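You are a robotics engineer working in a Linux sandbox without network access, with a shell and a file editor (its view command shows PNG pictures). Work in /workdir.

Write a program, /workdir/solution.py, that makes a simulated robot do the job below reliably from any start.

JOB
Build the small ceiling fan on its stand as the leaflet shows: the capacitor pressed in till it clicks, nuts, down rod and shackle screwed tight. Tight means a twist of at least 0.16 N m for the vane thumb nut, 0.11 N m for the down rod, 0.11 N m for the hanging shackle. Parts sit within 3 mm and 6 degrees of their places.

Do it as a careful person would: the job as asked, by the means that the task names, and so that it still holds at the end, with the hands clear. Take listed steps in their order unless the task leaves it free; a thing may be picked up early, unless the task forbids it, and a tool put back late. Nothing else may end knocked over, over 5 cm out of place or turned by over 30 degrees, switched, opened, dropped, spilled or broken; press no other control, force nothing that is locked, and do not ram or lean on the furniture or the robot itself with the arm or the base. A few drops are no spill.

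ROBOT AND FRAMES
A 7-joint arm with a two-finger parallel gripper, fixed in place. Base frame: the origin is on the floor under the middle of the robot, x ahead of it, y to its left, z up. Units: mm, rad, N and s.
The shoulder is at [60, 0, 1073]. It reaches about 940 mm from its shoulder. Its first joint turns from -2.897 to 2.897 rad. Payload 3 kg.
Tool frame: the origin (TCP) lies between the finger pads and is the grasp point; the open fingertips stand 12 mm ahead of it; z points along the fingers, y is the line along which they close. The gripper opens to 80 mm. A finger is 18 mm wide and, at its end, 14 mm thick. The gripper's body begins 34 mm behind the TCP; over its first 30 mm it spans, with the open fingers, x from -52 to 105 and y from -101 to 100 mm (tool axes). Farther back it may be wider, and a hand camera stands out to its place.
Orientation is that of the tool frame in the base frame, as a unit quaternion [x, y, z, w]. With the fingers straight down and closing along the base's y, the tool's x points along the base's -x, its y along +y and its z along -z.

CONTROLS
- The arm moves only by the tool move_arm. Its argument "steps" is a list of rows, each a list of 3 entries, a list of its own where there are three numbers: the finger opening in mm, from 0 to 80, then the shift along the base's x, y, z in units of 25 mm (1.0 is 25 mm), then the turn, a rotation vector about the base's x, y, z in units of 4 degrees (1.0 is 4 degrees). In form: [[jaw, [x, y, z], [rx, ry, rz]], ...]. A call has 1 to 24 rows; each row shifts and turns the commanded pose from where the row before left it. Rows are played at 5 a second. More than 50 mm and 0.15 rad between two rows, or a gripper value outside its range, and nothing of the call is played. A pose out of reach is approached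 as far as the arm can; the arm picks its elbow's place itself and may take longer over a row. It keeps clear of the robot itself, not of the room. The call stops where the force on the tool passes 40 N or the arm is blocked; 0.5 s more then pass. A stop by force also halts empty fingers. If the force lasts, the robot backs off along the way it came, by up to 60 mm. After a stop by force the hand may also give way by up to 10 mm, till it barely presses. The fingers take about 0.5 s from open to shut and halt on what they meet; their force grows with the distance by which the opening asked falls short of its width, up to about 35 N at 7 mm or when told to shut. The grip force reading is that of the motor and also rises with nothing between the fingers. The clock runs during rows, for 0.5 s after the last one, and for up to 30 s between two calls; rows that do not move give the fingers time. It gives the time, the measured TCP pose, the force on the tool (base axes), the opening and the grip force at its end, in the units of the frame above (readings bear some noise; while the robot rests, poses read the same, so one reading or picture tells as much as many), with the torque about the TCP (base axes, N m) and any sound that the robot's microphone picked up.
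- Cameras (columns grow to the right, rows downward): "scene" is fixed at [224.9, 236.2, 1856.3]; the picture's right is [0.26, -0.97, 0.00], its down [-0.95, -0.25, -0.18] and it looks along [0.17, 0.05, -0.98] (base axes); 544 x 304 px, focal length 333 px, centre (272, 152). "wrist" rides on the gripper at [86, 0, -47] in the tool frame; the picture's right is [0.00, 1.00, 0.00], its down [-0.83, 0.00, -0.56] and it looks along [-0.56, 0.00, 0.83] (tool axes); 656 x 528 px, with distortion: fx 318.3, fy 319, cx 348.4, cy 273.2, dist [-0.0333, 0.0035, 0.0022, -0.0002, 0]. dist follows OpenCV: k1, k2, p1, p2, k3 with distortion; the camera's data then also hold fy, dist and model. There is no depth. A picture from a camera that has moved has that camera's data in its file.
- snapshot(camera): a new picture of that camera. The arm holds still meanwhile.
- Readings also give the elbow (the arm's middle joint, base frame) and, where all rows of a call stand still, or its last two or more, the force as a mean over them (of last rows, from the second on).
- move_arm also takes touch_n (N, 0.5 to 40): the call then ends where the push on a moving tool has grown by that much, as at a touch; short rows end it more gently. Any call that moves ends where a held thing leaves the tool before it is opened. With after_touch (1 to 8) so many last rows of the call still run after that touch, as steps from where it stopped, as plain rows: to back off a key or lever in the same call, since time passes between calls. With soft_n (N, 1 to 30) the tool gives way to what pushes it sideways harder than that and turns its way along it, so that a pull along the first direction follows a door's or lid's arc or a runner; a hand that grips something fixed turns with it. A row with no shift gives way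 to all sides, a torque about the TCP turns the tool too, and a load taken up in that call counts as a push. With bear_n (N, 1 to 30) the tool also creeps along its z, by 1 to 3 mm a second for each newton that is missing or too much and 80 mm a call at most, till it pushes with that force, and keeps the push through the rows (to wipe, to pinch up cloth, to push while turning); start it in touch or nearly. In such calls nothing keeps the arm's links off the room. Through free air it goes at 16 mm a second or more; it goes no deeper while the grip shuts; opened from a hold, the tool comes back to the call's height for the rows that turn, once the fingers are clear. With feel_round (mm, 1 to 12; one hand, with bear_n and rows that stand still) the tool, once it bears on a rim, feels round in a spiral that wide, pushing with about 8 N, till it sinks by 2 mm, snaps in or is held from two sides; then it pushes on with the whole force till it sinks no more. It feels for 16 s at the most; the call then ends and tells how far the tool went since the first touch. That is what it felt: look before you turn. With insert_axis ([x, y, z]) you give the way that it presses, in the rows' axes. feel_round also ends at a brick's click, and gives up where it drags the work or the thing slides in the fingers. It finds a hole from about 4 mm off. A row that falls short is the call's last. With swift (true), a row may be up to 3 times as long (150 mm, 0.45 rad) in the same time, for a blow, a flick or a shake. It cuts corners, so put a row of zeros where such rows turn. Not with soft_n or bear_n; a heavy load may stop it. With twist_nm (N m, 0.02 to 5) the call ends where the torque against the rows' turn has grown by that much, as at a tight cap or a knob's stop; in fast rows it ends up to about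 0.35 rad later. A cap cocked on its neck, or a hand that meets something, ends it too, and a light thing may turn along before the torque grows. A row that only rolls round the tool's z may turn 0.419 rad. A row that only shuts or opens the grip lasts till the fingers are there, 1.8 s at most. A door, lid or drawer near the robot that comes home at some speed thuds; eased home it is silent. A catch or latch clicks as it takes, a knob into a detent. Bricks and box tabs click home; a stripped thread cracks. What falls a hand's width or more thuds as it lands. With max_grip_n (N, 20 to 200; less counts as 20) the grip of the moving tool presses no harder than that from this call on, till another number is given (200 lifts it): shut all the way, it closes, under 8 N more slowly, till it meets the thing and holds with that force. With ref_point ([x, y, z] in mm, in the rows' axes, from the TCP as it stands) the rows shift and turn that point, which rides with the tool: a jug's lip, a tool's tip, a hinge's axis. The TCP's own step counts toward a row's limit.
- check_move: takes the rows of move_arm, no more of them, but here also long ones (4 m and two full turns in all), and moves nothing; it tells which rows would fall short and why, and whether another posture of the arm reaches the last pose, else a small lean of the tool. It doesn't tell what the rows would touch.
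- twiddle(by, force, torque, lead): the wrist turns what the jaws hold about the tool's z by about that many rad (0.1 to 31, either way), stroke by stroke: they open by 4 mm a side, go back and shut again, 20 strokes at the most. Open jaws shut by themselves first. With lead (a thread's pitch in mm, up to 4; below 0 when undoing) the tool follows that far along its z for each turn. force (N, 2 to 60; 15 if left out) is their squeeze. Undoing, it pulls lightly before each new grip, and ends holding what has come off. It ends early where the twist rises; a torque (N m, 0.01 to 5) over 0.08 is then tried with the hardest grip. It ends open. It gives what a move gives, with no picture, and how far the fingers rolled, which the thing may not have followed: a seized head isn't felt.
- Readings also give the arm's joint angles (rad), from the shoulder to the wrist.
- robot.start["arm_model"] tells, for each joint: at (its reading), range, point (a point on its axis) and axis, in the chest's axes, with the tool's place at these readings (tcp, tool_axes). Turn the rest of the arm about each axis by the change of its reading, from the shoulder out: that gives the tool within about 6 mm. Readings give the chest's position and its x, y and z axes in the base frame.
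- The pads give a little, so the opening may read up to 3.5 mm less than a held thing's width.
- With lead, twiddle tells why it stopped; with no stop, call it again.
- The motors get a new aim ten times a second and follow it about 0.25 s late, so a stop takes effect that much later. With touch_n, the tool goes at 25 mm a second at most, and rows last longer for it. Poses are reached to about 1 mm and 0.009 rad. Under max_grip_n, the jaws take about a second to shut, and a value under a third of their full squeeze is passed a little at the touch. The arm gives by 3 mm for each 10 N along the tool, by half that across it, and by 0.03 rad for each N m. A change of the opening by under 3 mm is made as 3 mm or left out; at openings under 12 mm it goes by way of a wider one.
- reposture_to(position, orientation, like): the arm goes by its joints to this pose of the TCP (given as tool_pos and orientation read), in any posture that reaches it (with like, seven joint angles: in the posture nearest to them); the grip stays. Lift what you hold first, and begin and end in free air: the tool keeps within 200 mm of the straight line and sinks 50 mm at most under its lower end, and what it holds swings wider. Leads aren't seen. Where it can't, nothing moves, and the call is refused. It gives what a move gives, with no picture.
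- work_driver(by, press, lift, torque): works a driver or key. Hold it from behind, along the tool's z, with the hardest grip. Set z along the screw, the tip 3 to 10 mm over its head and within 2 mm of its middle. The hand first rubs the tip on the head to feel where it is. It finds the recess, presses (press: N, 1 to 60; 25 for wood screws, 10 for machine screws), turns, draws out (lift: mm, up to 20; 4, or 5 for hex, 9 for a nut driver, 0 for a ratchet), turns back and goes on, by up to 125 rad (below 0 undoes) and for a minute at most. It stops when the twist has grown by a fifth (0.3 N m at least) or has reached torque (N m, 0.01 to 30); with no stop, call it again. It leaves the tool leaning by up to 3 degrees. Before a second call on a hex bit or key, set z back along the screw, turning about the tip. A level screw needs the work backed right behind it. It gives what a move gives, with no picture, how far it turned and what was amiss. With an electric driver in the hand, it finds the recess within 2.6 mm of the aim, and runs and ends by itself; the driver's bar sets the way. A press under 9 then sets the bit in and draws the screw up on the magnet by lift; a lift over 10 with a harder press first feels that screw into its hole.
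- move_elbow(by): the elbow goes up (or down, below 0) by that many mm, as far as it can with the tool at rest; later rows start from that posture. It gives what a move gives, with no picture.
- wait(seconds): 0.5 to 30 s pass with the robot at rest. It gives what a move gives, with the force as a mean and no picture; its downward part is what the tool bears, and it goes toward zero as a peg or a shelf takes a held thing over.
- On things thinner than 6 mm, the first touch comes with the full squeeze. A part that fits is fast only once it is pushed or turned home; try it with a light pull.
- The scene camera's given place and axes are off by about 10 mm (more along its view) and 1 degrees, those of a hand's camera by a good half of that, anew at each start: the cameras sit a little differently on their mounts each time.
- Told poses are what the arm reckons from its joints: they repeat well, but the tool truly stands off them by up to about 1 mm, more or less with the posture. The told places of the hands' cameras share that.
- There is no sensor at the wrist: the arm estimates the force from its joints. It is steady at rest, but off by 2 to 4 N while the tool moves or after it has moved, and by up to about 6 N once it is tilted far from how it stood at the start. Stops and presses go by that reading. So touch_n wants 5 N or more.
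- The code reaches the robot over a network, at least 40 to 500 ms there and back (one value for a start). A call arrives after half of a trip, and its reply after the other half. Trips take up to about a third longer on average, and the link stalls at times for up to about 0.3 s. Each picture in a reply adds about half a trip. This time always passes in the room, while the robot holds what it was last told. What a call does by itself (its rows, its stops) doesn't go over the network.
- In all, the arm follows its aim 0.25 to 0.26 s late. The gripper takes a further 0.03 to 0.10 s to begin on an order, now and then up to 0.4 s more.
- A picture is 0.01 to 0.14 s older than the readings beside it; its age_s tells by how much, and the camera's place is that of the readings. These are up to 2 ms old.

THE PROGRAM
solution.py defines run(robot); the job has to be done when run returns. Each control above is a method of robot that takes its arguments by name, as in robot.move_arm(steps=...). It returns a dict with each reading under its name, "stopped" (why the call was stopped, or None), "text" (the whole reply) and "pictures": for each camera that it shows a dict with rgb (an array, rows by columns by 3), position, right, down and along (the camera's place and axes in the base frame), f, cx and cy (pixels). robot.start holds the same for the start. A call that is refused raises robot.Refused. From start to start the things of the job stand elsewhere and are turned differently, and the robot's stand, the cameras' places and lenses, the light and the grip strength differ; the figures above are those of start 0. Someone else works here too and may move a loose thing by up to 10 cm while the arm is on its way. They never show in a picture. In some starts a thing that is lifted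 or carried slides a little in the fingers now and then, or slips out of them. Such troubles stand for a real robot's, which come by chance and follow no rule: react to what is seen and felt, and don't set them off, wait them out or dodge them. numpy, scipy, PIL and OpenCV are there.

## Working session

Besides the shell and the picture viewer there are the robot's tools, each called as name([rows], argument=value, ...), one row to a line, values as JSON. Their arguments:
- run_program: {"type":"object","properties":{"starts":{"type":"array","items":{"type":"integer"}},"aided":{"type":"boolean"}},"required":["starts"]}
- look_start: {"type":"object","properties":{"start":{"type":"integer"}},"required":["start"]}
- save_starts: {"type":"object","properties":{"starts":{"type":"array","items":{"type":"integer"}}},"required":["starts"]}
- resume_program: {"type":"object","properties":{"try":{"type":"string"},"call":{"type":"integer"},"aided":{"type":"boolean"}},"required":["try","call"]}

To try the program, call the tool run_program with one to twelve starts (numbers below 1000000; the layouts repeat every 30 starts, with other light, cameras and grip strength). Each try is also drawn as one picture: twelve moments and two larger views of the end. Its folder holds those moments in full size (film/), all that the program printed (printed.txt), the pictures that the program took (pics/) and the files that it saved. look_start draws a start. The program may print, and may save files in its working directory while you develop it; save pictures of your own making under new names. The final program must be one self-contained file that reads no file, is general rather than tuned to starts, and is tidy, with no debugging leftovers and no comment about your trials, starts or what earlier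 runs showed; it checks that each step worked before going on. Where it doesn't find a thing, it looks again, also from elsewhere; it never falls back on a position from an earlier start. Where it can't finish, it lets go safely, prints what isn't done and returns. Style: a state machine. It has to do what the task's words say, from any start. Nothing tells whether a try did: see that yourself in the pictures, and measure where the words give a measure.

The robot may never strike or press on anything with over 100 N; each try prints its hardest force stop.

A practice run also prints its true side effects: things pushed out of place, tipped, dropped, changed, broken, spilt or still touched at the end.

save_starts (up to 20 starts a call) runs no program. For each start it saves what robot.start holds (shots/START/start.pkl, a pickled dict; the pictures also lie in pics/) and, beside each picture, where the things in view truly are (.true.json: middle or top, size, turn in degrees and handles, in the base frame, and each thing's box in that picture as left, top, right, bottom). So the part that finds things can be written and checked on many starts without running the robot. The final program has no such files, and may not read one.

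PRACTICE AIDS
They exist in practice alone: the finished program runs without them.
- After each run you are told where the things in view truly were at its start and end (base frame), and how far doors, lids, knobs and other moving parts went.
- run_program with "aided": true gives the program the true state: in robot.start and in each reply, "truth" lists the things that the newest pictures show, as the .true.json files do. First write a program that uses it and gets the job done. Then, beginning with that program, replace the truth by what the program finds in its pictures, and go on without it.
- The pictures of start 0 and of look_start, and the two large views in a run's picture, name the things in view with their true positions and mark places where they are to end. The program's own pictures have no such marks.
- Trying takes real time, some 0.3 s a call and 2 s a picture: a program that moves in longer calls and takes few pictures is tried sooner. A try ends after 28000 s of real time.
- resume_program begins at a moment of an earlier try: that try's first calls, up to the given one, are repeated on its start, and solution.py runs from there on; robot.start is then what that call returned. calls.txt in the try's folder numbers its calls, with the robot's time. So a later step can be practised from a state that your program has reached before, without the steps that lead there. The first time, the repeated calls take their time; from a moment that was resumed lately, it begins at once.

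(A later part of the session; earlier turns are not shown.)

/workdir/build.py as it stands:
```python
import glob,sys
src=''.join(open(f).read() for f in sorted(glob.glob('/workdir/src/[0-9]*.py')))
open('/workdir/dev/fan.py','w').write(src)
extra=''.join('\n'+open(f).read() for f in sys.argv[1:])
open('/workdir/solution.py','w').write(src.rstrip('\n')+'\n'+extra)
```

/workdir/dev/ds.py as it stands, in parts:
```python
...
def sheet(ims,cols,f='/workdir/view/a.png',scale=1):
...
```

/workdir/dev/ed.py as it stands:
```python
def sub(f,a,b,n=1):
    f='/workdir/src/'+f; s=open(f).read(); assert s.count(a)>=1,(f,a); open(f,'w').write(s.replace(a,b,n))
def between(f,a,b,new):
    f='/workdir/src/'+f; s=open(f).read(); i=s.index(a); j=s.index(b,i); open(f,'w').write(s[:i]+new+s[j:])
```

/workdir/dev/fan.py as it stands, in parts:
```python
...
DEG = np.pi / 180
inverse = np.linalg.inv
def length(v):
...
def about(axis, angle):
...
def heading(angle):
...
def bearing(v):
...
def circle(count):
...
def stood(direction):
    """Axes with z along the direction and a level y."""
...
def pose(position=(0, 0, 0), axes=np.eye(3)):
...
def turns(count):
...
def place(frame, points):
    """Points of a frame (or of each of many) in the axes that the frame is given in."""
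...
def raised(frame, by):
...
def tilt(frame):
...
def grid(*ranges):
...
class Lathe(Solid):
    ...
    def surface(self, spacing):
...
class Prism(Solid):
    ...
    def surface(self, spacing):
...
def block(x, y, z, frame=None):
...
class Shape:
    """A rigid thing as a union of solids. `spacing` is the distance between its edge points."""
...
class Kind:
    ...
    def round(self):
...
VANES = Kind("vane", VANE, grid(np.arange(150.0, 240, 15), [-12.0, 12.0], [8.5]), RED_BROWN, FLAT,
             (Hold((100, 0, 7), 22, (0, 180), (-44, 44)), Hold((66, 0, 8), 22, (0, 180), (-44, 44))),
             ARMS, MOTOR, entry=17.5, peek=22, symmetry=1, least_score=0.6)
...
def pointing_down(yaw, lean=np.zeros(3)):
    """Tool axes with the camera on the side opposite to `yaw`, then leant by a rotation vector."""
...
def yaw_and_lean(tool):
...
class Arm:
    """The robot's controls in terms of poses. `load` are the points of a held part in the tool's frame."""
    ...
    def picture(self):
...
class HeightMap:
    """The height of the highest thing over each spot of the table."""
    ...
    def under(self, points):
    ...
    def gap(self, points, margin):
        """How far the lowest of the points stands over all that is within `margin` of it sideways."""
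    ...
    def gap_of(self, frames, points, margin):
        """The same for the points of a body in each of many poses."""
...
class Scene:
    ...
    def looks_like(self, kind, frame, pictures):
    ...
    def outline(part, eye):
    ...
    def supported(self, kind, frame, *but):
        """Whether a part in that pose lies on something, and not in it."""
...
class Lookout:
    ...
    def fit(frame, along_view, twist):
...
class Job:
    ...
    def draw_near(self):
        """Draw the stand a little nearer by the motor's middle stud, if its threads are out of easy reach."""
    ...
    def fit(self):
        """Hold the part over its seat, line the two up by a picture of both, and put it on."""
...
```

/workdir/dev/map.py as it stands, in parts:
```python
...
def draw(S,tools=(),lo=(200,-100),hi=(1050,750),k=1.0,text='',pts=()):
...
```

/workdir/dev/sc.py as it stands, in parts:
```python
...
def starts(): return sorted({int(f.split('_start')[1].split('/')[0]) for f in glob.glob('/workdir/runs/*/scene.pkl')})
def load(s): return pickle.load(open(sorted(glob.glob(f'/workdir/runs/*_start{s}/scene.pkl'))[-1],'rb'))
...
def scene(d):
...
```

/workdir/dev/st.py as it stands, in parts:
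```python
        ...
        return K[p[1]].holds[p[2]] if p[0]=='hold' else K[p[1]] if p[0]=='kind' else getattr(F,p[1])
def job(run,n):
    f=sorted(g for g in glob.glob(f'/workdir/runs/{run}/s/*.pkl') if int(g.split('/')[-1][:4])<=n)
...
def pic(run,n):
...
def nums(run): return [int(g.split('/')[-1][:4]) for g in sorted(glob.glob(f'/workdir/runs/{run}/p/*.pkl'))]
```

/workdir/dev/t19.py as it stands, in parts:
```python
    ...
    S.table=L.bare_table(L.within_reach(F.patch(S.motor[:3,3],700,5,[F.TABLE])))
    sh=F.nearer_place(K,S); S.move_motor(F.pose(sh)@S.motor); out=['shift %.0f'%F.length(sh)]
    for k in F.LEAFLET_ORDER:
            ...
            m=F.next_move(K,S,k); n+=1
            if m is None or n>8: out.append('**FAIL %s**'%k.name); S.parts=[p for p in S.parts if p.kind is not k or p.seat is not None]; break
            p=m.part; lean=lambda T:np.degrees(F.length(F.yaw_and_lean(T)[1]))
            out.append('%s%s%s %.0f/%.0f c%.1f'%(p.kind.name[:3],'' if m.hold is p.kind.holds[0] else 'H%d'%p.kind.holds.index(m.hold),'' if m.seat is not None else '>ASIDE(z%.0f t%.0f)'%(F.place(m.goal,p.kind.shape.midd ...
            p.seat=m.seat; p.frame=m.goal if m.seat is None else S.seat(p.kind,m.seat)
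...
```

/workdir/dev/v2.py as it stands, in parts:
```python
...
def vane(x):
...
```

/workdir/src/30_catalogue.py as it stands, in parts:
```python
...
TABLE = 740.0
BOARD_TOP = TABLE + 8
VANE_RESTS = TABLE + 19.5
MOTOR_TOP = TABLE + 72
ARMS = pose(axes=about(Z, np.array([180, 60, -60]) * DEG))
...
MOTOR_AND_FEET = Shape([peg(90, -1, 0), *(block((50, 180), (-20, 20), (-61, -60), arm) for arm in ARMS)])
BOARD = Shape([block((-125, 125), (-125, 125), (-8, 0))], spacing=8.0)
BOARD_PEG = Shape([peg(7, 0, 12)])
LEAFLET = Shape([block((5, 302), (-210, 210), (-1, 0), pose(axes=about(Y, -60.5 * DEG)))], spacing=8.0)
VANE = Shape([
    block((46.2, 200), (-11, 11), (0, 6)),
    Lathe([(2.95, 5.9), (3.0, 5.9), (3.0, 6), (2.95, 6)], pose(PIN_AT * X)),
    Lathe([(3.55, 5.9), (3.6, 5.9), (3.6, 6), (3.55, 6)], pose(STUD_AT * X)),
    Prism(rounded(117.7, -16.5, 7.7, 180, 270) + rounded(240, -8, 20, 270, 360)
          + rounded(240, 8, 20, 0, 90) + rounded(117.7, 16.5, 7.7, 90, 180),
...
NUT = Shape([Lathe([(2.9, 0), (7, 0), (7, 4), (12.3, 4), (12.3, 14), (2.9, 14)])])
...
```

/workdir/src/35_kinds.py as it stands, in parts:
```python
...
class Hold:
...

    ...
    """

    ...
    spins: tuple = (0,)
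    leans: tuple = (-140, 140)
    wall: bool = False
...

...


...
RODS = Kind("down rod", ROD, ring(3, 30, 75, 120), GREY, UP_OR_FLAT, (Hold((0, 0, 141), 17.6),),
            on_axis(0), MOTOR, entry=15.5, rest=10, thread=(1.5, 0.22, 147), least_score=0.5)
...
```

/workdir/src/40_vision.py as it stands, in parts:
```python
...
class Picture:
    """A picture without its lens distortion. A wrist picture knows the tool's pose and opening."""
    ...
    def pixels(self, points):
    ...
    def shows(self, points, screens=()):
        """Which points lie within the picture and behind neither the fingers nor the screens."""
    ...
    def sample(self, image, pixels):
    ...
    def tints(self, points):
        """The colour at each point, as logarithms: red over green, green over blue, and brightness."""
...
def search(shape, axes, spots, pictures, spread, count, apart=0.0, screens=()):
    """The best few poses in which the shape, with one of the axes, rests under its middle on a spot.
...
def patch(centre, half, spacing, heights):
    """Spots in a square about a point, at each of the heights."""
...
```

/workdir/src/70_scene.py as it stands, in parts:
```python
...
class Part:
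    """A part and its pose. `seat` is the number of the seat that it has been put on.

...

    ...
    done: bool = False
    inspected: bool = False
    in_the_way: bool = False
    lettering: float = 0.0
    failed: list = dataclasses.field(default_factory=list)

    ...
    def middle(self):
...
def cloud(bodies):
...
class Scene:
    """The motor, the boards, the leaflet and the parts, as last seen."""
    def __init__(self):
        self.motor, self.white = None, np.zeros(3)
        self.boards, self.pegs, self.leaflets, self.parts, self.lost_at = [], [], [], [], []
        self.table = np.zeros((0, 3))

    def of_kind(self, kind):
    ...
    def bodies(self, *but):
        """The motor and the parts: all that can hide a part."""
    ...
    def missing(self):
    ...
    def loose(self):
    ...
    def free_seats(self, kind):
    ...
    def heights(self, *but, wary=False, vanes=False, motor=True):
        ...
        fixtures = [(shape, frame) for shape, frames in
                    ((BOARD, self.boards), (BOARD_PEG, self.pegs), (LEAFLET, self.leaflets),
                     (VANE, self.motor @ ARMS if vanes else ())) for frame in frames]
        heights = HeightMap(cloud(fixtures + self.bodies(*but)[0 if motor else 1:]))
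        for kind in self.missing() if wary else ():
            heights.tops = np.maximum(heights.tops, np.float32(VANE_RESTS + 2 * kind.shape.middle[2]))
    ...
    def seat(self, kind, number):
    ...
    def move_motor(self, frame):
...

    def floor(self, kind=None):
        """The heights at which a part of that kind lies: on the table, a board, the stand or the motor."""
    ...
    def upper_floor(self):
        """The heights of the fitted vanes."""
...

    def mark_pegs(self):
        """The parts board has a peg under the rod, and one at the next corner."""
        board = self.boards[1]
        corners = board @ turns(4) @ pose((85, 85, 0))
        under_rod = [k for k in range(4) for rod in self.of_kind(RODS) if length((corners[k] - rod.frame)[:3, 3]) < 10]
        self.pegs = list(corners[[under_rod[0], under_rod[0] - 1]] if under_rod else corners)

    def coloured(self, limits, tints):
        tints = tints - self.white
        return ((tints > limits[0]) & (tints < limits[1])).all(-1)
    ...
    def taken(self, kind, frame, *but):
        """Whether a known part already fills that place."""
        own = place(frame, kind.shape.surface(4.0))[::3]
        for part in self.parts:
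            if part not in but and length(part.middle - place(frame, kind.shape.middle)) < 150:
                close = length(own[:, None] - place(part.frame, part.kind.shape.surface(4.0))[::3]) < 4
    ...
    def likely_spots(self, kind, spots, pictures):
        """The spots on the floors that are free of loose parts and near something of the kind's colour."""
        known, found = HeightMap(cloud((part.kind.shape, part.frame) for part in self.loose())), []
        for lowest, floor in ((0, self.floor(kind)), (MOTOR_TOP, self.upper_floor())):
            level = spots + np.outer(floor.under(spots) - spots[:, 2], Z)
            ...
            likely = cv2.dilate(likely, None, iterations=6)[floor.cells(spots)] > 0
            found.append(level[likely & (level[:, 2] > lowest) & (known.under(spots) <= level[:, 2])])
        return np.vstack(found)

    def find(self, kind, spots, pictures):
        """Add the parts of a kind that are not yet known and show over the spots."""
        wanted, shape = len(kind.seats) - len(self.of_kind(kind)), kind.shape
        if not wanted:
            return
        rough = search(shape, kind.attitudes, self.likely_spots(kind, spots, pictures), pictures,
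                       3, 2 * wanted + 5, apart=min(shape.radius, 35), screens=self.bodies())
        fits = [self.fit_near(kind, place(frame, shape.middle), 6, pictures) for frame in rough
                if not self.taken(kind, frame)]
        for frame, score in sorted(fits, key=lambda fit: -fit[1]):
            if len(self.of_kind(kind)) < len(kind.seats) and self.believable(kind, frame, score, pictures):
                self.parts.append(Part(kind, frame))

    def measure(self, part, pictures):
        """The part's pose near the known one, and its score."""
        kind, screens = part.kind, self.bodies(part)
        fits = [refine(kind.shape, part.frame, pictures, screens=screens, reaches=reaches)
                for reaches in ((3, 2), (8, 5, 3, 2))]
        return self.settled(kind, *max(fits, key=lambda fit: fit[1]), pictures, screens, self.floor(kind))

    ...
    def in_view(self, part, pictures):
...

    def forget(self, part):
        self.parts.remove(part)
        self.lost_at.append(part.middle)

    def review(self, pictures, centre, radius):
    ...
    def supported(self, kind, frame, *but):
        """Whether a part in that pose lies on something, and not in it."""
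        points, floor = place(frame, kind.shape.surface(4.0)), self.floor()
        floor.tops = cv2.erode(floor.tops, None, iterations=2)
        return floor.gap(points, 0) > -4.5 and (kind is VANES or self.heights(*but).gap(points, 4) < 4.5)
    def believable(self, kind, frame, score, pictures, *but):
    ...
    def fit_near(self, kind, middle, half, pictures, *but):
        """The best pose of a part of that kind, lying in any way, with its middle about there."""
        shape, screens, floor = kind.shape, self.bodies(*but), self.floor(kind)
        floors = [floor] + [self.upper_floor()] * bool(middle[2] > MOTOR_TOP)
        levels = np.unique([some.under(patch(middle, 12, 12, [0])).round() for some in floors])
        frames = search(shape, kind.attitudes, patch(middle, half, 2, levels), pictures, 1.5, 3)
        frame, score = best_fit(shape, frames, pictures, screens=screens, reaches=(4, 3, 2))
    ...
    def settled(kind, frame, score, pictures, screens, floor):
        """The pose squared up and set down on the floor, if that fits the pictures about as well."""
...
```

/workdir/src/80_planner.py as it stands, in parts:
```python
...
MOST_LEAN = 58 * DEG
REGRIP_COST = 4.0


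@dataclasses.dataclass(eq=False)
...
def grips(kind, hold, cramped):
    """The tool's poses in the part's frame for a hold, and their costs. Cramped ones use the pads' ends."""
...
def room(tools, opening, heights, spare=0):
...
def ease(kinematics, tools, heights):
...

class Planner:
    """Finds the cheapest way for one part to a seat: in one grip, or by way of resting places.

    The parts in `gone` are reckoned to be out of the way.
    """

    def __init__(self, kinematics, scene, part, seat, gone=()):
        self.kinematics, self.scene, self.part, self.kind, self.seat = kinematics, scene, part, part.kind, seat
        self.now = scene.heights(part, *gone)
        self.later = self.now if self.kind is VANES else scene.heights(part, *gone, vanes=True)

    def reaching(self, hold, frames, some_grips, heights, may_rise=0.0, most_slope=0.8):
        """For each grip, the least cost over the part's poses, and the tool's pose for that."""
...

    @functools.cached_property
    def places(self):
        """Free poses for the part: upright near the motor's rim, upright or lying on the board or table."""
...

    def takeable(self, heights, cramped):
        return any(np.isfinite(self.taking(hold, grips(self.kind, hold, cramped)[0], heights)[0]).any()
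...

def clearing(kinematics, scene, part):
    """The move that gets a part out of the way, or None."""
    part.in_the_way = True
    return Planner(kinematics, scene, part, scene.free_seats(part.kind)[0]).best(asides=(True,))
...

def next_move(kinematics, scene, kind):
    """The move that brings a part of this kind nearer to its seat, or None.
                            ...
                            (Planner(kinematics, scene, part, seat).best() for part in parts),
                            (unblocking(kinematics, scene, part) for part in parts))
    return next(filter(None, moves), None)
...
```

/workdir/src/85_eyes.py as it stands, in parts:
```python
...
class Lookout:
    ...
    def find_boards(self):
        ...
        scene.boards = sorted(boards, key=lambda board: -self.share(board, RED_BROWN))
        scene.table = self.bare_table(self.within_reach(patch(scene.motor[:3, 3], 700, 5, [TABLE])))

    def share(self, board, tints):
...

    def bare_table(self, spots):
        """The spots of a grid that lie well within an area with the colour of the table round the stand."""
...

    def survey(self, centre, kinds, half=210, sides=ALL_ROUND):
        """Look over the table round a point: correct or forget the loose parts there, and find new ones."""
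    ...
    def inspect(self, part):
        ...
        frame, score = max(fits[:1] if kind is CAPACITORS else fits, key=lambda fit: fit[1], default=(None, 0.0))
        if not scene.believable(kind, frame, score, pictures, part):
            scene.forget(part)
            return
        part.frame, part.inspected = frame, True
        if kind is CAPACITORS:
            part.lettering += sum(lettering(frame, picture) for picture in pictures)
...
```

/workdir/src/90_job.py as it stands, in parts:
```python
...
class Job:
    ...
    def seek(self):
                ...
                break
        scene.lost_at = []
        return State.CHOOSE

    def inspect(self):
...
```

View /workdir/view/a.png

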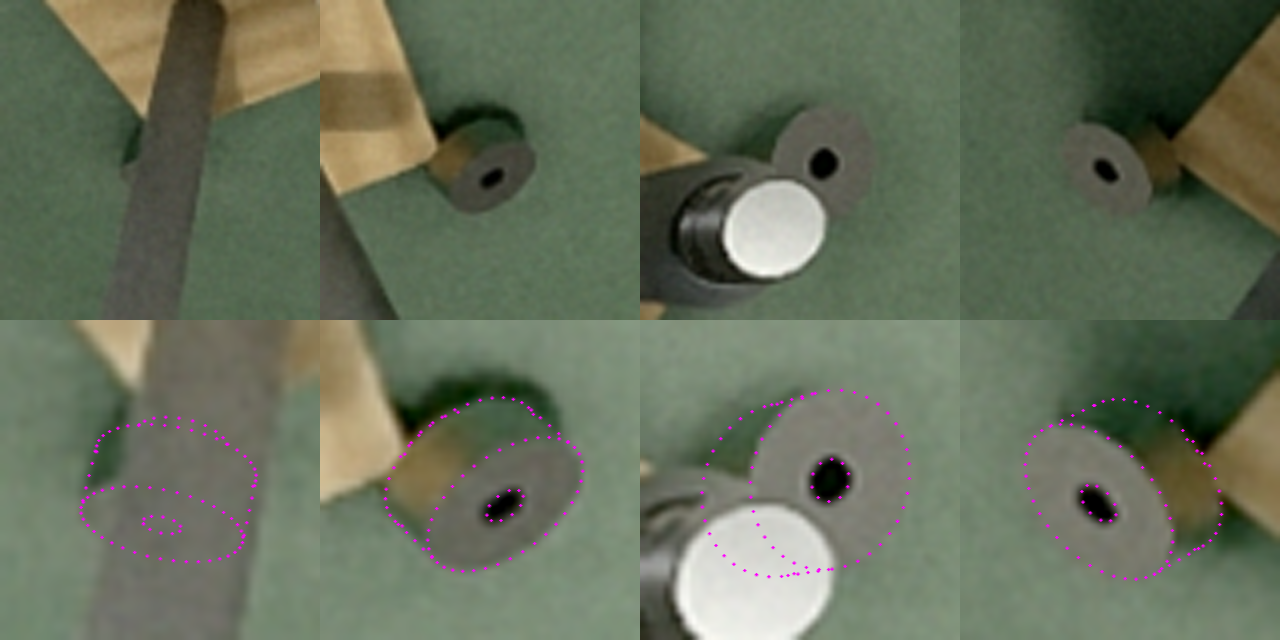

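```bash
cd /workdir; cat > dev/e1.py <<'E'
from ed import *
between('70_scene.py','    def find(','    def measure(','''    def find(self, kind, spots, pictures):
        """Add the parts of a kind that are not yet known and show over the spots. Faint ones come last."""
        shape, faint = kind.shape, []
        for rough in search(shape, kind.attitudes, self.likely_spots(kind, spots, pictures), pictures, 3,
                            20 if kind is NUTS else 8, apart=min(shape.radius, 35), screens=self.bodies()):
            if kind in self.missing() and not self.taken(kind, rough):
                frame, score = self.fit_near(kind, place(rough, shape.middle), 6, pictures)
                if self.believable(kind, frame, score - 0.1, pictures):
                    self.parts.append(Part(kind, frame))
                else:
                    faint.append((frame, score))
        for frame, score in sorted(faint, key=lambda fit: -fit[1]):
            if kind in self.missing() and self.believable(kind, frame, score, pictures):
                self.parts.append(Part(kind, frame))

''')
sub('70_scene.py','(known.under(spots) <= level[:, 2])','(known.gap(level[:, None], 6) >= 0)')
E
cd dev; python e1.py; cd ..; python build.py dev/wrap.py; cd dev; cat >> t22.py <<'E'
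print(F.place(F.inverse(S.motor),np.array([595,421,812.])))
E
OMP_NUM_THREADS=1 python t22.py
```

```text
    [531. 106. 748.] tilt 15 score 0.76 col True sup True True
    [717. 239. 755.] tilt 0 score 0.72 col True sup True True
    [711.  -7. 753.] tilt 152 score 0.39 col True sup False False
    [498. 289. 749.] tilt 135 score 0.46 col True sup False False
    [708. 183. 761.] tilt 79 score 0.28 col True sup True False
    [512. 320. 740.] tilt 137 score 0.45 col True sup False False
    [507. 289. 751.] tilt 43 score 0.45 col False sup True False
    [895.  95. 747.] tilt 19 score 0.58 col True sup True False
    [707. 174. 762.] tilt 94 score 0.28 col True sup True False
    [679.  46. 762.] tilt 102 score 0.39 col True sup True False
    [883.  90. 755.] tilt 74 score 0.33 col True sup True False
    [531. 106. 748.] tilt 15 score 0.75 col True sup True False
    [531. 106. 748.] tilt 15 score 0.75 col True sup True False
    [865. 103. 753.] tilt 85 score 0.23 col True sup False False
    [777. 208. 743.] tilt 82 score 0.28 col True sup False False
    [803. 147. 761.] tilt 91 score 0.28 col True sup True False
    [724. 193. 761.] tilt 103 score 0.26 col True sup True False
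    [728. -77. 761.] tilt 96 score 0.27 col True sup True False
    [531. 106. 748.] tilt 15 score 0.85 col True sup True False
    [531. 106. 748.] tilt 15 score 0.85 col True sup True False
    [895.  95. 747.] tilt 19 score 0.68 col True sup True True
25.789112091064453
    [595. 421. 812.] tilt 6 score 0.64 col True sup False False
    [551. 463. 828.] tilt 99 score 0.39 col True sup True False
    [458. 277. 752.] tilt 91 score 0.44 col True sup False False
    [690. 377. 758.] tilt 105 score 0.40 col True sup False False
    [662. 354. 822.] tilt 44 score 0.32 col True sup True False
    [524. 348. 825.] tilt 0 score 0.67 col True sup True False
    [450. 314. 763.] tilt 78 score 0.23 col True sup True False
    [572. 478. 830.] tilt 143 score 0.35 col True sup True False
    [656. 351. 825.] tilt 108 score 0.31 col True sup True False
    [512. 354. 763.] tilt 103 score 0.60 col True sup False False
    [592. 484. 825.] tilt 145 score 0.52 col True sup True False
    [466. 331. 750.] tilt 69 score 0.35 col True sup True False
    [456. 286. 751.] tilt 47 score 0.38 col True sup False False
    [509. 332. 821.] tilt 55 score 0.25 col True sup True False
    [546.  95. 741.] tilt 55 score 0.45 col True sup False False
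    [662. 366. 825.] tilt 45 score 0.35 col True sup True False
    [331. 478. 757.] tilt 76 score 0.28 col True sup True False
    [524. 348. 825.] tilt 0 score 0.77 col True sup True False
    [595. 421. 812.] tilt 6 score 0.74 col True sup False False
    [512. 354. 763.] tilt 103 score 0.70 col True sup False False
    [592. 484. 825.] tilt 145 score 0.62 col True sup True True
[26.22 -0.73  0.  ]
```

```bash
cd /workdir; cat > dev/e1.py <<'E'
from ed import *
between('70_scene.py','    def floor(self','    def mark_pegs','''    def floor(self, kind=None, upper=False):
        """The heights at which a part of that kind lies: table, boards, stand and motor; if `upper`, also the vanes."""
        boards = [(BOARD, raised(board, (kind is VANES) * (VANE_RESTS - BOARD_TOP))) for board in self.boards]
        vanes = [(VANE, part.frame) for part in self.of_kind(VANES) if upper and part.seat is not None]
        return HeightMap(cloud(boards + vanes + [(MOTOR_AND_FEET, self.motor)]))

''')
sub('70_scene.py','for lowest, floor in ((0, self.floor(kind)), (MOTOR_TOP, self.upper_floor())):','for lowest, floor in ((0, self.floor(kind)), (MOTOR_TOP + 1, self.floor(upper=True))):')
sub('70_scene.py','''        shape, screens, floor = kind.shape, self.bodies(*but), self.floor(kind)
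        floors = [floor] + [self.upper_floor()] * bool(middle[2] > MOTOR_TOP)
        levels = np.unique([some.under(patch(middle, 12, 12, [0])).round() for some in floors])
''','''        shape, screens, floor = kind.shape, self.bodies(*but), self.floor(kind, middle[2] > MOTOR_TOP)
        levels = np.unique(floor.under(patch(middle, 12, 12, [0])).round())
''')
sub('70_scene.py','''        return self.settled(kind, *max(fits, key=lambda fit: fit[1]), pictures, screens, self.floor(kind))''',
'''        floor = self.floor(kind, part.middle[2] > MOTOR_TOP)
        return self.settled(kind, *max(fits, key=lambda fit: fit[1]), pictures, screens, floor)''')
sub('70_scene.py','''        points, floor = place(frame, kind.shape.surface(4.0)), self.floor()
''','''        points = place(frame, kind.shape.surface(4.0))
        floor = self.floor(upper=points[:, 2].mean() > MOTOR_TOP)
''')
sub('70_scene.py','''    def forget(self, part):
        self.parts.remove(part)
        self.lost_at.append(part.middle)
''','''    def forget(self, part, mirage=False):
        """Strike a part off. A mirage is one that does not bear a closer look; it is not taken for a part again."""
        self.parts.remove(part)
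        self.lost_at.append(part.middle)
        self.mirages += [part] * mirage
''')
sub('70_scene.py','''        self.table = np.zeros((0, 3))
''','''        self.table, self.mirages = np.zeros((0, 3)), []
''')
sub('70_scene.py','''        """Whether a known part already fills that place."""
        own = place(frame, kind.shape.surface(4.0))[::3]
        for part in self.parts:
''','''        """Whether a known part or a mirage already fills that place."""
        own = place(frame, kind.shape.surface(4.0))[::3]
        for part in self.parts + [mirage for mirage in self.mirages if mirage.kind is kind and not but]:
''')
sub('85_eyes.py','''        if not scene.believable(kind, frame, score, pictures, part):
            scene.forget(part)
''','''        if not scene.believable(kind, frame, score, pictures, part):
            scene.forget(part, mirage=part.fresh)
''')
sub('85_eyes.py','''        part.frame, part.inspected = frame, True
''','''        part.frame, part.inspected, part.fresh = frame, True, False
''')
sub('70_scene.py','''    inspected: bool = False
''','''    fresh: bool = True
    inspected: bool = False
''')
sub('90_job.py','''        scene.lost_at = []
        return State.CHOOSE
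''','''        else:
            scene.mirages = []
        scene.lost_at = []
        return State.CHOOSE
''')
E
cd dev; python e1.py; cd ..; python build.py dev/wrap.py; cd dev; sed -i 's/^def job(run,n):/def job(run,n):\n    j=job0(run,n); j.scene.__dict__.setdefault("mirages",[]); return j\ndef job0(run,n):/' st.py
OMP_NUM_THREADS=1 python t22.py | tail -8
```

```text
    [546.  95. 741.] tilt 55 score 0.45 col True sup False False
    [662. 366. 825.] tilt 45 score 0.35 col True sup True False
    [331. 478. 757.] tilt 76 score 0.28 col True sup True False
    [524. 348. 825.] tilt 0 score 0.76 col True sup True False
    [595. 421. 812.] tilt 6 score 0.74 col True sup False False
    [512. 354. 763.] tilt 103 score 0.70 col True sup False False
    [592. 484. 825.] tilt 145 score 0.62 col True sup True True
[26.22 -0.73  0.  ]
```

```bash
cd /workdir/dev; cat > t23.py <<'E'
import st,ds,fan as F,numpy as np,time,cv2
run='021_start24'
j=st.job(run,217); S=j.scene; P=[st.pic(run,n) for n in (219,221,223,226)]
print(S.motor[:3,3],[p.middle for p in S.of_kind(F.NUTS)])
ims=[]
for c in ([592,484,825.],[512,354,763.]):
    c=np.array(c); k=F.NUTS
    f,sc=S.fit_near(k,c,6,P); print(F.place(f,k.shape.middle),np.degrees(F.tilt(f)),sc,S.looks_like(k,f,P),S.supported(k,f))
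    for p in P:
        print(p.shows(S.outline(F.Part(k,f),p.eye),S.bodies()).mean())
        ims+=[ds.draw(p,[(k.shape,f)],300)[:300,:300]]
ims=[cv2.resize(i,(300,300)) for i in ims]
ds.sheet(ims,4)
E
OMP_NUM_THREADS=1 python t23.py
```

```text
[576.24 402.67 812.  ] [array([523.38, 348.06, 825.  ]), array([649.96, 384.2 , 825.  ])]
[592.47 483.19 825.32] 145.23362704606242 0.6164478914263553 True True
0.0
0.0
0.0
1.0
[524.29 349.35 821.17] 121.52114962141032 0.5127034232064552 True False
0.34375
0.2702702702702703
0.23684210526315788
0.1891891891891892
```

View /workdir/view/a.png

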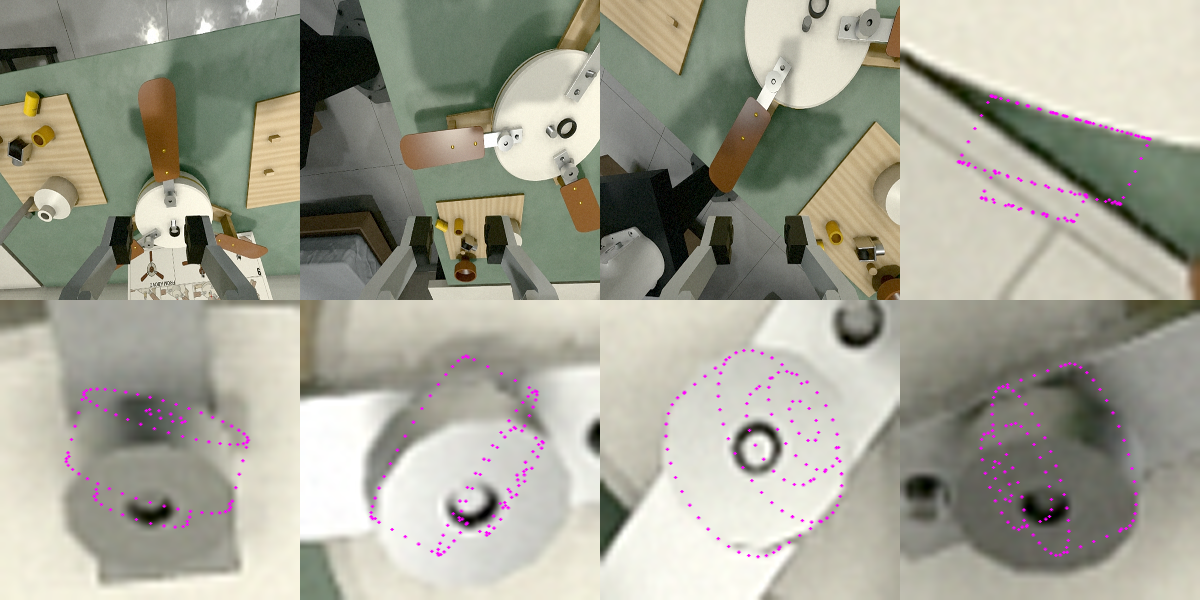

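```bash
cd /workdir; cat > dev/e1.py <<'E'
from ed import *
between('70_scene.py','    def believable','    def fit_near','''    def believable(self, kind, frame, score, pictures, *but):
        if score < kind.least_score or self.taken(kind, frame, *but):
            return False
        showing = self.in_view(Part(kind, frame), pictures, *but, share=0.35)
        return (len(showing) >= min(len(pictures), 2) and self.looks_like(kind, frame, showing)
                and self.supported(kind, frame, *but))

''')
between('70_scene.py','    def in_view','    def glimpse','''    def in_view(self, part, pictures, *but, share=0.7):
        """The pictures that can show that share of the part's outline."""
        return [picture for picture in pictures
                if picture.shows(self.outline(part, picture.eye), self.bodies(part, *but)).mean() > share]

''')
E
cd dev; python e1.py; cd ..; python build.py dev/wrap.py; cd dev; OMP_NUM_THREADS=1 python t22.py | grep "True$"; cat t16.py | head -20
cat > t24.py <<'E'
import st,ds,fan as F,numpy as np,time,cv2
# rests on the vane board
run='021_start24'
j=st.job(run,38); S=j.scene; B=S.boards[0]
for v in S.of_kind(F.VANES): e=F.inverse(B)@v.frame; print(e[:3,3],np.degrees(F.bearing(e[:3,0])))
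ims=[]
for n in (102,130,209):
  p=st.pic(run,n)
  for z in (0,14):
    g=F.grid(np.arange(-130,130,.5),np.arange(-130,130,.5),np.array([z*1.])).reshape(520,520,3)
    ims.append(p.sample(p.rgb,p.pixels(F.place(B,g.reshape(-1,3))).reshape(520,520,2))[:,:,::-1].astype('u1'))
ds.sheet(ims[::2]+ims[1::2],3)
E
OMP_NUM_THREADS=1 python t24.py
```

```text
    [531. 106. 748.] tilt 15 score 0.76 col True sup True True
    [717. 239. 755.] tilt 0 score 0.72 col True sup True True
    [895.  95. 747.] tilt 19 score 0.68 col True sup True True
import sc,sys,time,resource,numpy as np,fan as F,cProfile,pstats
class R:
    def __init__(s,d): s.start=d['start']
def replay(d):
    S=sc.scene(d); S.parts=[]; arm=F.Arm(R(d)); arm.mount=d['scene']['mount']; L=F.Lookout(arm,S)
    P=[F.Picture(p['data'],p['tool']@arm.mount,p['tool'],p['width']) for p in d['pics'] if p['tag']=='parts']
    return S,L,P
if __name__=='__main__':
    d=sc.load(int(sys.argv[1])); S,L,P=replay(d)
    it=iter([P[:-2],P[-2:]]); L.look=lambda *a,**k: next(it)
    pr=cProfile.Profile(); pr.runcall(L.survey_boards)
    print([k.name for k in S.missing()], resource.getrusage(0).ru_maxrss/1e3,'MB')
    pstats.Stats(pr).sort_stats('tottime').print_stats(12)
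[-150.23   85.11   11.5 ] 0.04399620629784878
[-149.93  -84.79   11.5 ] -0.05533598345472575
[-150.06    0.17   11.5 ] -0.026533394916339274
```

View /workdir/view/a.png

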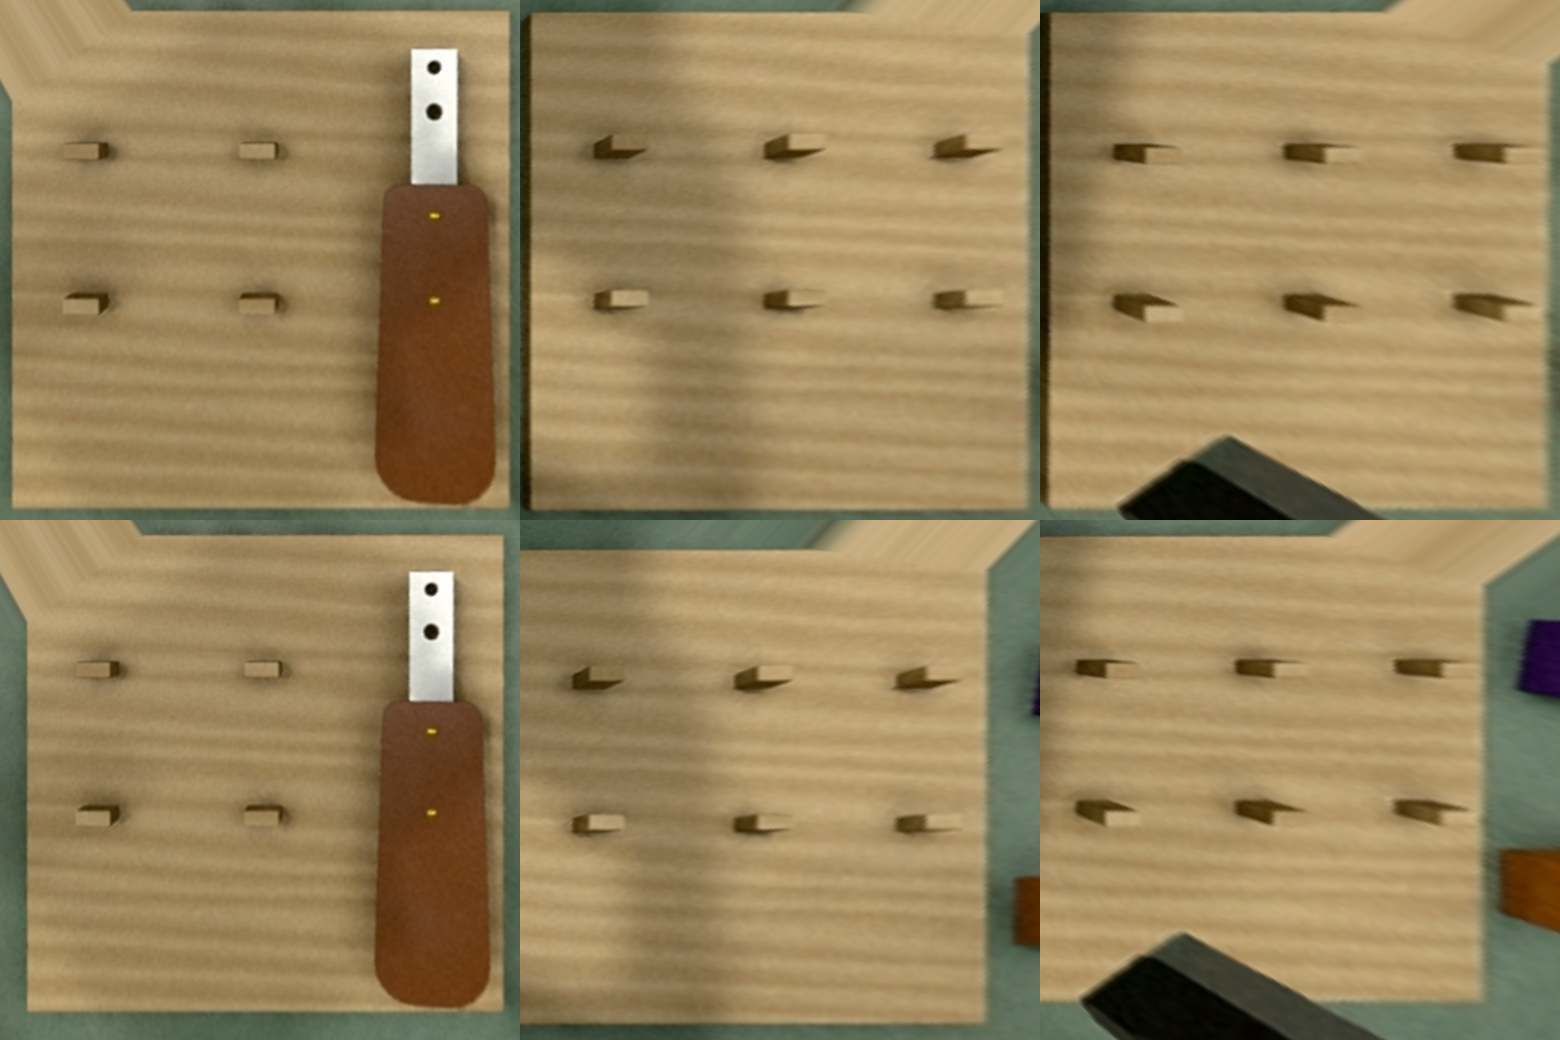

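```bash
cd /workdir; cat > dev/e1.py <<'E'
from ed import *
sub('30_catalogue.py','''LEAFLET = ''','''BOARD_RESTS = Shape([block((x - 4, x + 4), (y - 9, y + 9), (0, 11.5)) for x in (-55, 20) for y in (-85, 0, 85)])
LEAFLET = ''')
sub('35_kinds.py','leans: tuple = (-140, 140)','leans: tuple = (-180, 176)')
sub('70_scene.py','''        self.boards, self.pegs, self.leaflets, self.parts, self.lost_at = [], [], [], [], []
        self.table, self.mirages = np.zeros((0, 3)), []
''','''        self.boards, self.pegs, self.leaflets, self.parts, self.lost_at, self.mirages = [], [], [], [], [], []
        self.table, self.clutter = np.zeros((0, 3)), np.zeros((0, 3))
''')
sub('70_scene.py','''                    ((BOARD, self.boards), (BOARD_PEG, self.pegs), (LEAFLET, self.leaflets),
                     (VANE, self.motor @ ARMS if vanes else ())) for frame in frames]
        heights = HeightMap(cloud(fixtures + self.bodies(*but)[0 if motor else 1:]))
''','''                    ((BOARD, self.boards), (BOARD_RESTS, self.boards[:1]), (BOARD_PEG, self.pegs),
                     (LEAFLET, self.leaflets), (VANE, self.motor @ ARMS if vanes else ())) for frame in frames]
        heights = HeightMap([self.clutter, *cloud(fixtures + self.bodies(*but)[0 if motor else 1:])])
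''')
between('70_scene.py','    def mark_pegs','    def coloured','''    def mark_pegs(self):
        """The vanes lie along their board's x. The other board has a peg under the rod and one at the next corner."""
        along = sum((vane.frame[:3, 0] for vane in self.of_kind(VANES)), np.zeros(3))
        self.boards[0] = max(self.boards[0] @ turns(4), key=lambda board: board[:3, 0] @ along)
        corners = self.boards[1] @ turns(4) @ pose((85, 85, 0))
        under_rod = [k for k in range(4) for rod in self.of_kind(RODS) if length((corners[k] - rod.frame)[:3, 3]) < 10]
        self.pegs = list(corners[[under_rod[0], under_rod[0] - 1]] if under_rod else corners)

''')
sub('85_eyes.py','''        scene.table = self.bare_table(self.within_reach(patch(scene.motor[:3, 3], 700, 5, [TABLE])))
''','''        self.map_table(self.within_reach(patch(scene.motor[:3, 3], 700, 5, [TABLE])))
''')
between('85_eyes.py','    def bare_table','    def survey(','''    def map_table(self, spots):
        """Note which spots of a grid are bare table, by its colour round the stand.

        Whatever lies past the vanes' board is no part of the job, and is kept clear of as clutter.
        """
        scene, motor = self.scene, self.scene.motor[:3, 3]
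        sample = place(scene.motor, np.vstack([radius * heading(circle(3)) - 72 * Z for radius in (130, 140)]))
        colour = np.median(self.overviews[0].tints(sample), 0)
        alike = np.any([(np.abs(picture.tints(spots) - colour) < (0.1, 0.16, 1.2)).all(1) & picture.shows(spots)
                        for picture in self.overviews], 0)
        cells = tuple(np.round((spots - spots.min(0))[:, :2] / 5).astype(int).T)
        bare = np.zeros([index.max() + 1 for index in cells], np.uint8)
        bare[cells] = alike
        inland = cv2.distanceTransform(np.pad(bare, 1), cv2.DIST_L2, 3)[1:-1, 1:-1][cells]
        scene.table = spots[(inland > 8) & (cells[0] % 5 == 0) & (cells[1] % 5 == 0)]
        local = place(inverse(scene.boards[0]), spots)
        past = (np.abs(local[:, :2]).max(1) > 135) & (length(local) < 350) & (
            length(spots - motor) > length(scene.boards[0][:3, 3] - motor) + 60)
        scene.clutter = spots[past & ~alike] + 22 * Z

''')
between('80_planner.py','class Planner','    def reaching','''class Planner:
    """Finds the cheapest way for one part to a seat: in one grip, or by way of resting places.

    The parts in `gone` are reckoned to be out of the way. The resting places keep clear of the `shunned` part.
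    """

    def __init__(self, kinematics, scene, part, seat, gone=(), shunned=None):
        self.kinematics, self.scene, self.part, self.kind, self.seat = kinematics, scene, part, part.kind, seat
        self.shunned, self.now = shunned, scene.heights(part, *gone)
        self.later = self.now if self.kind is VANES else scene.heights(part, *gone, vanes=True)

''')
between('80_planner.py','''    @functools.cached_property
    def places''','''    @functools.cached_property
    def values''','''    def roomy_spots(self, count=3):
        """The spots of the boards and the table that are clear for the part, and where the hand is freest."""
        scene, heights, radius = self.scene, self.later, self.kind.shape.radius
        spots = np.vstack([scene.table, *(place(board, patch((0, 0), 100, 25, [0])) for board in scene.boards)])
        footprints = spots[:, None] + (min(radius, 45) + 4) * heading(circle(12))
        spots = spots[(heights.gap(spots[:, None], min(radius, 45) + 8) > -0.5)
                      & (np.abs(heights.under(footprints) - spots[:, 2:]).max(1) < 0.5)
                      & (length((spots - scene.motor[:3, 3])[:, :2]) > 150 + 2 * radius)]
        if self.shunned is not None:
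            spots = spots[length(spots - self.shunned.middle) > NEIGHBOURHOOD]
        if not len(spots):
            return
        ways = np.concatenate([pointing_down(circle(8), lean * DEG * heading(circle(8) + np.pi / 2))
                               for lean in (-45, 0, 45)])
        tools = pose(spots[:, None] + 18 * Z, ways).reshape(-1, 4, 4)
        cost = np.where(room(tools, 36, heights, 4) >= 0, ease(self.kinematics, tools, heights), np.inf)
        freedom = np.exp(-cost / 3).reshape(len(spots), -1).sum(1)
        for _ in range(count):
            if freedom.max() > 0:
                spot = spots[freedom.argmax()]
                freedom[length(spots - spot) < 90] = 0
                yield spot

    @functools.cached_property
    def places(self):
        """Free poses for the part: upright near the motor's rim; upright, lying or as it stands now elsewhere."""
        shape, scene = self.kind.shape, self.scene
        if self.kind is VANES:
            return np.zeros((0, 4, 4))
        upright = turns(1 if self.kind.round else 4)
        ways = np.vstack([heading(circle(8)), *[-Z] * int(self.part.frame[2, 2] < -0.9)])
        attitudes = np.concatenate([upright, pose(axes=stood(ways)) @ pose(-shape.middle)])
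        frames = [pose(spot) @ upright for spot in place(scene.motor, 74 * heading(circle(3))) if shape.radius < 35]
        frames = np.concatenate([attitudes[:0], *frames, *(pose(spot) @ attitudes for spot in self.roomy_spots())])
        frames = raised(frames, 0.3 - scene.floor().gap_of(frames, shape.surface(4.0), 0))
        return frames[self.later.gap_of(frames, shape.surface(4.0), 6) > -0.5]

''')
sub('80_planner.py','REGRIP_COST = 4.0\n','REGRIP_COST = 4.0\nNEIGHBOURHOOD = 200.0\n')
between('80_planner.py','def clearing','def next_move','''def clearing(kinematics, scene, part, shunned=None):
    """The move that gets a part out of the way, or None."""
    return Planner(kinematics, scene, part, scene.free_seats(part.kind)[0], shunned=shunned).best(asides=(True,))


def before_vanes(kinematics, scene):
    """The move that saves a part from being shut in under a vane, or None."""
    vanes = np.vstack([place(scene.seat(VANES, seat), VANE.surface(12.0)) for seat in scene.free_seats(VANES)])
    for part in scene.loose():
        if part.kind is not VANES and length((vanes - part.middle)[:, :2]).min() < 70 + part.kind.shape.radius:
            planner = Planner(kinematics, scene, part, 0, gone=scene.loose())
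            if not planner.takeable(planner.later) and (move := clearing(kinematics, scene, part)):
                return move
    return None


def unblocking(kinematics, scene, part, seat):
    """The move that takes away a neighbour of a part or of its seat which keeps the hand from them, or None."""
    ends = np.array([part.middle, scene.motor[:3, 3]])
    distances = {other: length((ends - other.middle)[:, :2]).min() for other in scene.loose() if other is not part}
    near = sorted((other for other in distances if distances[other] < NEIGHBOURHOOD),
                  key=lambda other: distances[other] + 100 * (other.kind is RODS))
    for gone in [[other] for other in near] + [near]:
        if Planner(kinematics, scene, part, seat, gone).best():
            if move := next(filter(None, (clearing(kinematics, scene, other, part) for other in gone)), None):
                return move
    return None


''')
sub('80_planner.py','(unblocking(kinematics, scene, part) for part in parts))','(unblocking(kinematics, scene, part, seat) for part in parts))')
between('80_planner.py','    def takeable','\n\ndef clearing','''    def takeable(self, heights):
        return any(np.isfinite(self.taking(hold, grips(self.kind, hold, False)[0], heights)[0]).any()
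                   for hold in self.kind.holds)
''')
sub('70_scene.py','''    in_the_way: bool = False
''','')
E
cd dev; python e1.py; cd ..; python build.py dev/wrap.py; cd dev; cat > bases.py <<'E'
# gather base scenes for the offline planner
import sc,st,glob,pickle,numpy as np,fan as F,t16
out={}
def pack(S,arm,L):
    S.clutter=np.zeros((0,3)); L.map_table(L.within_reach(F.patch(S.motor[:3,3],700,5,[F.TABLE]))); S.mark_pegs()
    return dict(motor=S.motor,boards=S.boards,pegs=S.pegs,leaflets=S.leaflets,table=S.table,clutter=S.clutter,parts=[(p.kind.name,p.frame) for p in S.parts],kin=arm.kinematics)
for s in sc.starts():
    d=sc.load(s); S=sc.scene(d); arm=F.Arm(t16.R(d)); L=F.Lookout(arm,S)
    L.overviews=[F.Picture(p['data'],p['tool']@d['scene']['mount'],p['tool'],p['width']) for p in d['pics'] if p['tag']=='over']
    out[s]=pack(S,arm,L)
for r in sorted(glob.glob('/workdir/runs/0[2-9]*')):
    f=glob.glob(r+'/s/*draw_near.pkl'); run=r.split('/')[-1]
    if not f: continue
    j=st.job(run,int(f[0].split('/')[-1][:4])); L=j.lookout
    L.overviews=[st.pic(run,n) for n in st.nums(run)[:3]]
    for p in L.overviews: p.camera=p.tool@j.arm.mount
    s=int(run.split('start')[1])%30
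    if s==24 and run.startswith('021'):
        p=j.scene.of_kind(F.NUTS)[-1]; p.frame=F.pose((894.5,95.1,747.8),F.about(F.Y,.3))@F.pose(-F.NUT.middle)
    out[s]=pack(j.scene,j.arm,L)
pickle.dump(out,open('bases.pkl','wb')); print(sorted(out),[len(v['table']) for v in out.values()])
E
cat > fz.py <<'E'
import sys,time,pickle,numpy as np,fan as F
B=pickle.load(open('/workdir/dev/bases.pkl','rb')); KN={k.name:k for k in F.LEAFLET_ORDER}
def scene(s):
    c=B[s]; S=F.Scene()
    for a in ('motor','boards','pegs','leaflets','table','clutter'): setattr(S,a,c[a])
    S.parts=[F.Part(KN[n],f.copy()) for n,f in c['parts']]; return S,c['kin']
def drop(S,p,rng,goal):
    k=p.kind; H=S.heights(p); fl=S.floor(upper=True); pts=k.shape.surface(4.)
    for _ in range(500):
        c=p.middle+(goal-p.middle)*rng.random()+rng.normal(0,25,3)
        w=rng.choice(3,p={F.NUTS:(.4,.5,.1),F.CAPACITORS:(.05,.05,.9),F.RODS:(0,0,1),F.MOTOR_CANOPIES:(.8,0,.2),F.SLEEVES:(.4,0,.6),F.CEILING_CANOPIES:(.5,.5,0),F.SHACKLES:(0,0,1),F.VANES:(1,0,0)}[k])
        ax=F.stood([F.Z,-F.Z,F.heading(rng.random()*6.28)][w]) if w else F.about(F.Z,rng.random()*6.28)
        if k is F.VANES: ax=F.about(F.Z,rng.normal(0,.4))@p.frame[:3,:3]
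        f=F.pose(c,ax)@F.pose(-k.shape.middle); f=F.raised(f,-fl.gap(F.place(f,pts),0))
        q=F.place(f,pts); m=F.place(f,k.shape.middle)
        if H.gap(q,2)>-.5 and np.ptp(fl.under(q))<(13 if k.shape.radius>40 else 1) and F.length((m-F.np.array([60,0,0]))[:2])>450: p.frame=f; return 'DROP(%.0f,%.0f,%.0f t%.0f)'%(*m,np.degrees(F.tilt(f)))
    return 'nodrop'
def play(s,seed=None,hook=None):
    S,K=scene(s); t=time.time(); rng=np.random.default_rng(seed)
    sh=F.nearer_place(K,S); S.move_motor(F.pose(sh)@S.motor); out=['shift %.0f'%F.length(sh)]
    for k in F.LEAFLET_ORDER:
        n=0; dropped=seed is None or rng.random()<.3
        while S.free_seats(k) and any(p.kind is k for p in S.loose()):
            m=F.next_move(K,S,k); n+=1
            if m is None or n>10:
                out.append('**FAIL %s**'%k.name)
                if hook: hook(S,K,k)
                S.parts=[p for p in S.parts if p.kind is not k or p.seat is not None]; break
            p=m.part; lean=lambda T:np.degrees(F.length(F.yaw_and_lean(T)[1]))
            if not dropped and m.seat is not None and rng.random()<(.4 if len(S.free_seats(k))>1 else 1):
                dropped=True; out.append(p.kind.name[:3]+drop(S,p,rng,m.goal[:3,3])); continue
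            if m.seat is None or m.cost>6 or max(lean(m.tool),lean(m.goal@m.grip))>30:
                out.append('%s%s%s %.0f/%.0f'%(p.kind.name[:3],'' if m.hold is p.kind.holds[0] else 'H%d'%p.kind.holds.index(m.hold),'' if m.seat is not None else '>(%.0f,%.0f,%.0f t%.0f)'%(*F.place(m.goal,p.kind.shape.middle),np.degrees(F.tilt(m.goal))),lean(m.tool),lean(m.goal@m.grip)))
            p.seat=m.seat; p.frame=m.goal if m.seat is None else S.seat(p.kind,m.seat)
    print(s,seed,'%.0fs'%(time.time()-t),' | '.join(out),flush=True)
if __name__=='__main__':
    part,seed=int(sys.argv[1]),(int(sys.argv[2]) if len(sys.argv)>2 else None)
    for s in sorted(B)[part::2]: play(s,None if seed is None else seed*100+s)
E
export OMP_NUM_THREADS=1; python bases.py; python fz.py 0 > /tmp/a0 2>&1 & python fz.py 1 > /tmp/a1 2>&1; wait; cat /tmp/a0 /tmp/a1
```

```text
[11, 12, 13, 14, 15, 16, 17, 18, 19, 20, 21, 23, 24, 25, 27, 28] [220, 373, 230, 214, 277, 282, 322, 239, 327, 300, 192, 369, 189, 326, 295, 197]
11 None 12s shift 33 | mot>(64,716,774 t0) 8/8 | thu 40/40 | cap>(604,432,830 t0) 34/56 | sha 34/56
13 None 9s shift 0 | cap>(351,633,758 t90) 14/14 | cap>(634,374,830 t0) 42/48 | cei 12/40 | sha 38/52
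15 None 14s shift 0 | mot>(782,-76,774 t0) 8/8 | cei>(343,630,772 t0) 16/40 | cap>(114,601,758 t90) 22/22 | cap 46/44 | sha 42/48
17 None 14s shift 0 | thu>(600,341,819 t0) 4/4 | vanH1 16/16 | cap>(505,255,830 t0) 34/56 | sle 18/40 | cei 11/40 | sha>(363,629,761 t90) 2/2 | sha 42/48
19 None 10s shift 0 | cap>(353,670,758 t90) 2/2 | cap>(606,348,830 t0) 34/56 | sha 46/44
21 None 13s shift 33 | thu 12/12 | mot>(376,665,782 t0) 12/12 | thu 32/32 | cap>(145,655,758 t90) 6/6 | cap>(603,432,830 t0) 34/56 | sha 42/48
24 None 15s shift 0 | dow>(-48,678,825 t0) 8/8 | thu 19/36 | cap>(176,550,758 t90) 14/14 | cap>(597,332,830 t0) 42/48 | sha>(744,129,761 t90) 6/6 | sha 42/48
27 None 7s shift 0 | cap>(776,-152,750 t90) 6/6 | cap 46/44 | sha 50/40
12 None 8s shift 0 | thu 12/52 | cap>(528,339,830 t0) 42/48
14 None 12s shift 33 | cap>(704,134,750 t90) 2/2 | cap>(420,555,830 t0) 42/48 | sha>(654,159,753 t90) 7/14 | sha 42/48
16 None 12s shift 44 | cap>(171,670,758 t90) 6/6 | cap>(603,436,830 t0) 34/56 | sha>(718,245,761 t90) 2/2 | sha 42/48
18 None 13s shift 0 | thu>(591,325,761 t90) 18/18 | thu 46/44 | cap>(591,325,758 t90) 14/14 | cap 46/44 | shaH2>(494,-334,761 t90) 16/14 | sha 42/48
20 None 9s shift 0 | cap>(80,636,758 t90) 6/6 | cap 42/48 | sle>(745,166,762 t90) 14/14 | sle 46/44 | cei 16/36 | sha 42/48
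23 None 19s shift 0 | thu>(496,441,819 t0) 16/16 | thu>(723,-44,747 t0) 16/16 | vanH1 8/8 | dow>(-52,706,825 t0) 0/0 | capH1>(221,689,758 t90) 0/0 | cap 34/56 | shaH2>(674,166,761 t90) 22/22 | sha 42/48
25 None 7s shift 0 | thu 31/16 | cap>(267,698,758 t90) 2/2 | cap 46/44 | sha 34/56
28 None 9s shift 44 | cap>(189,693,758 t90) 10/10 | cap>(630,438,830 t0) 42/48 | sha 34/56
```

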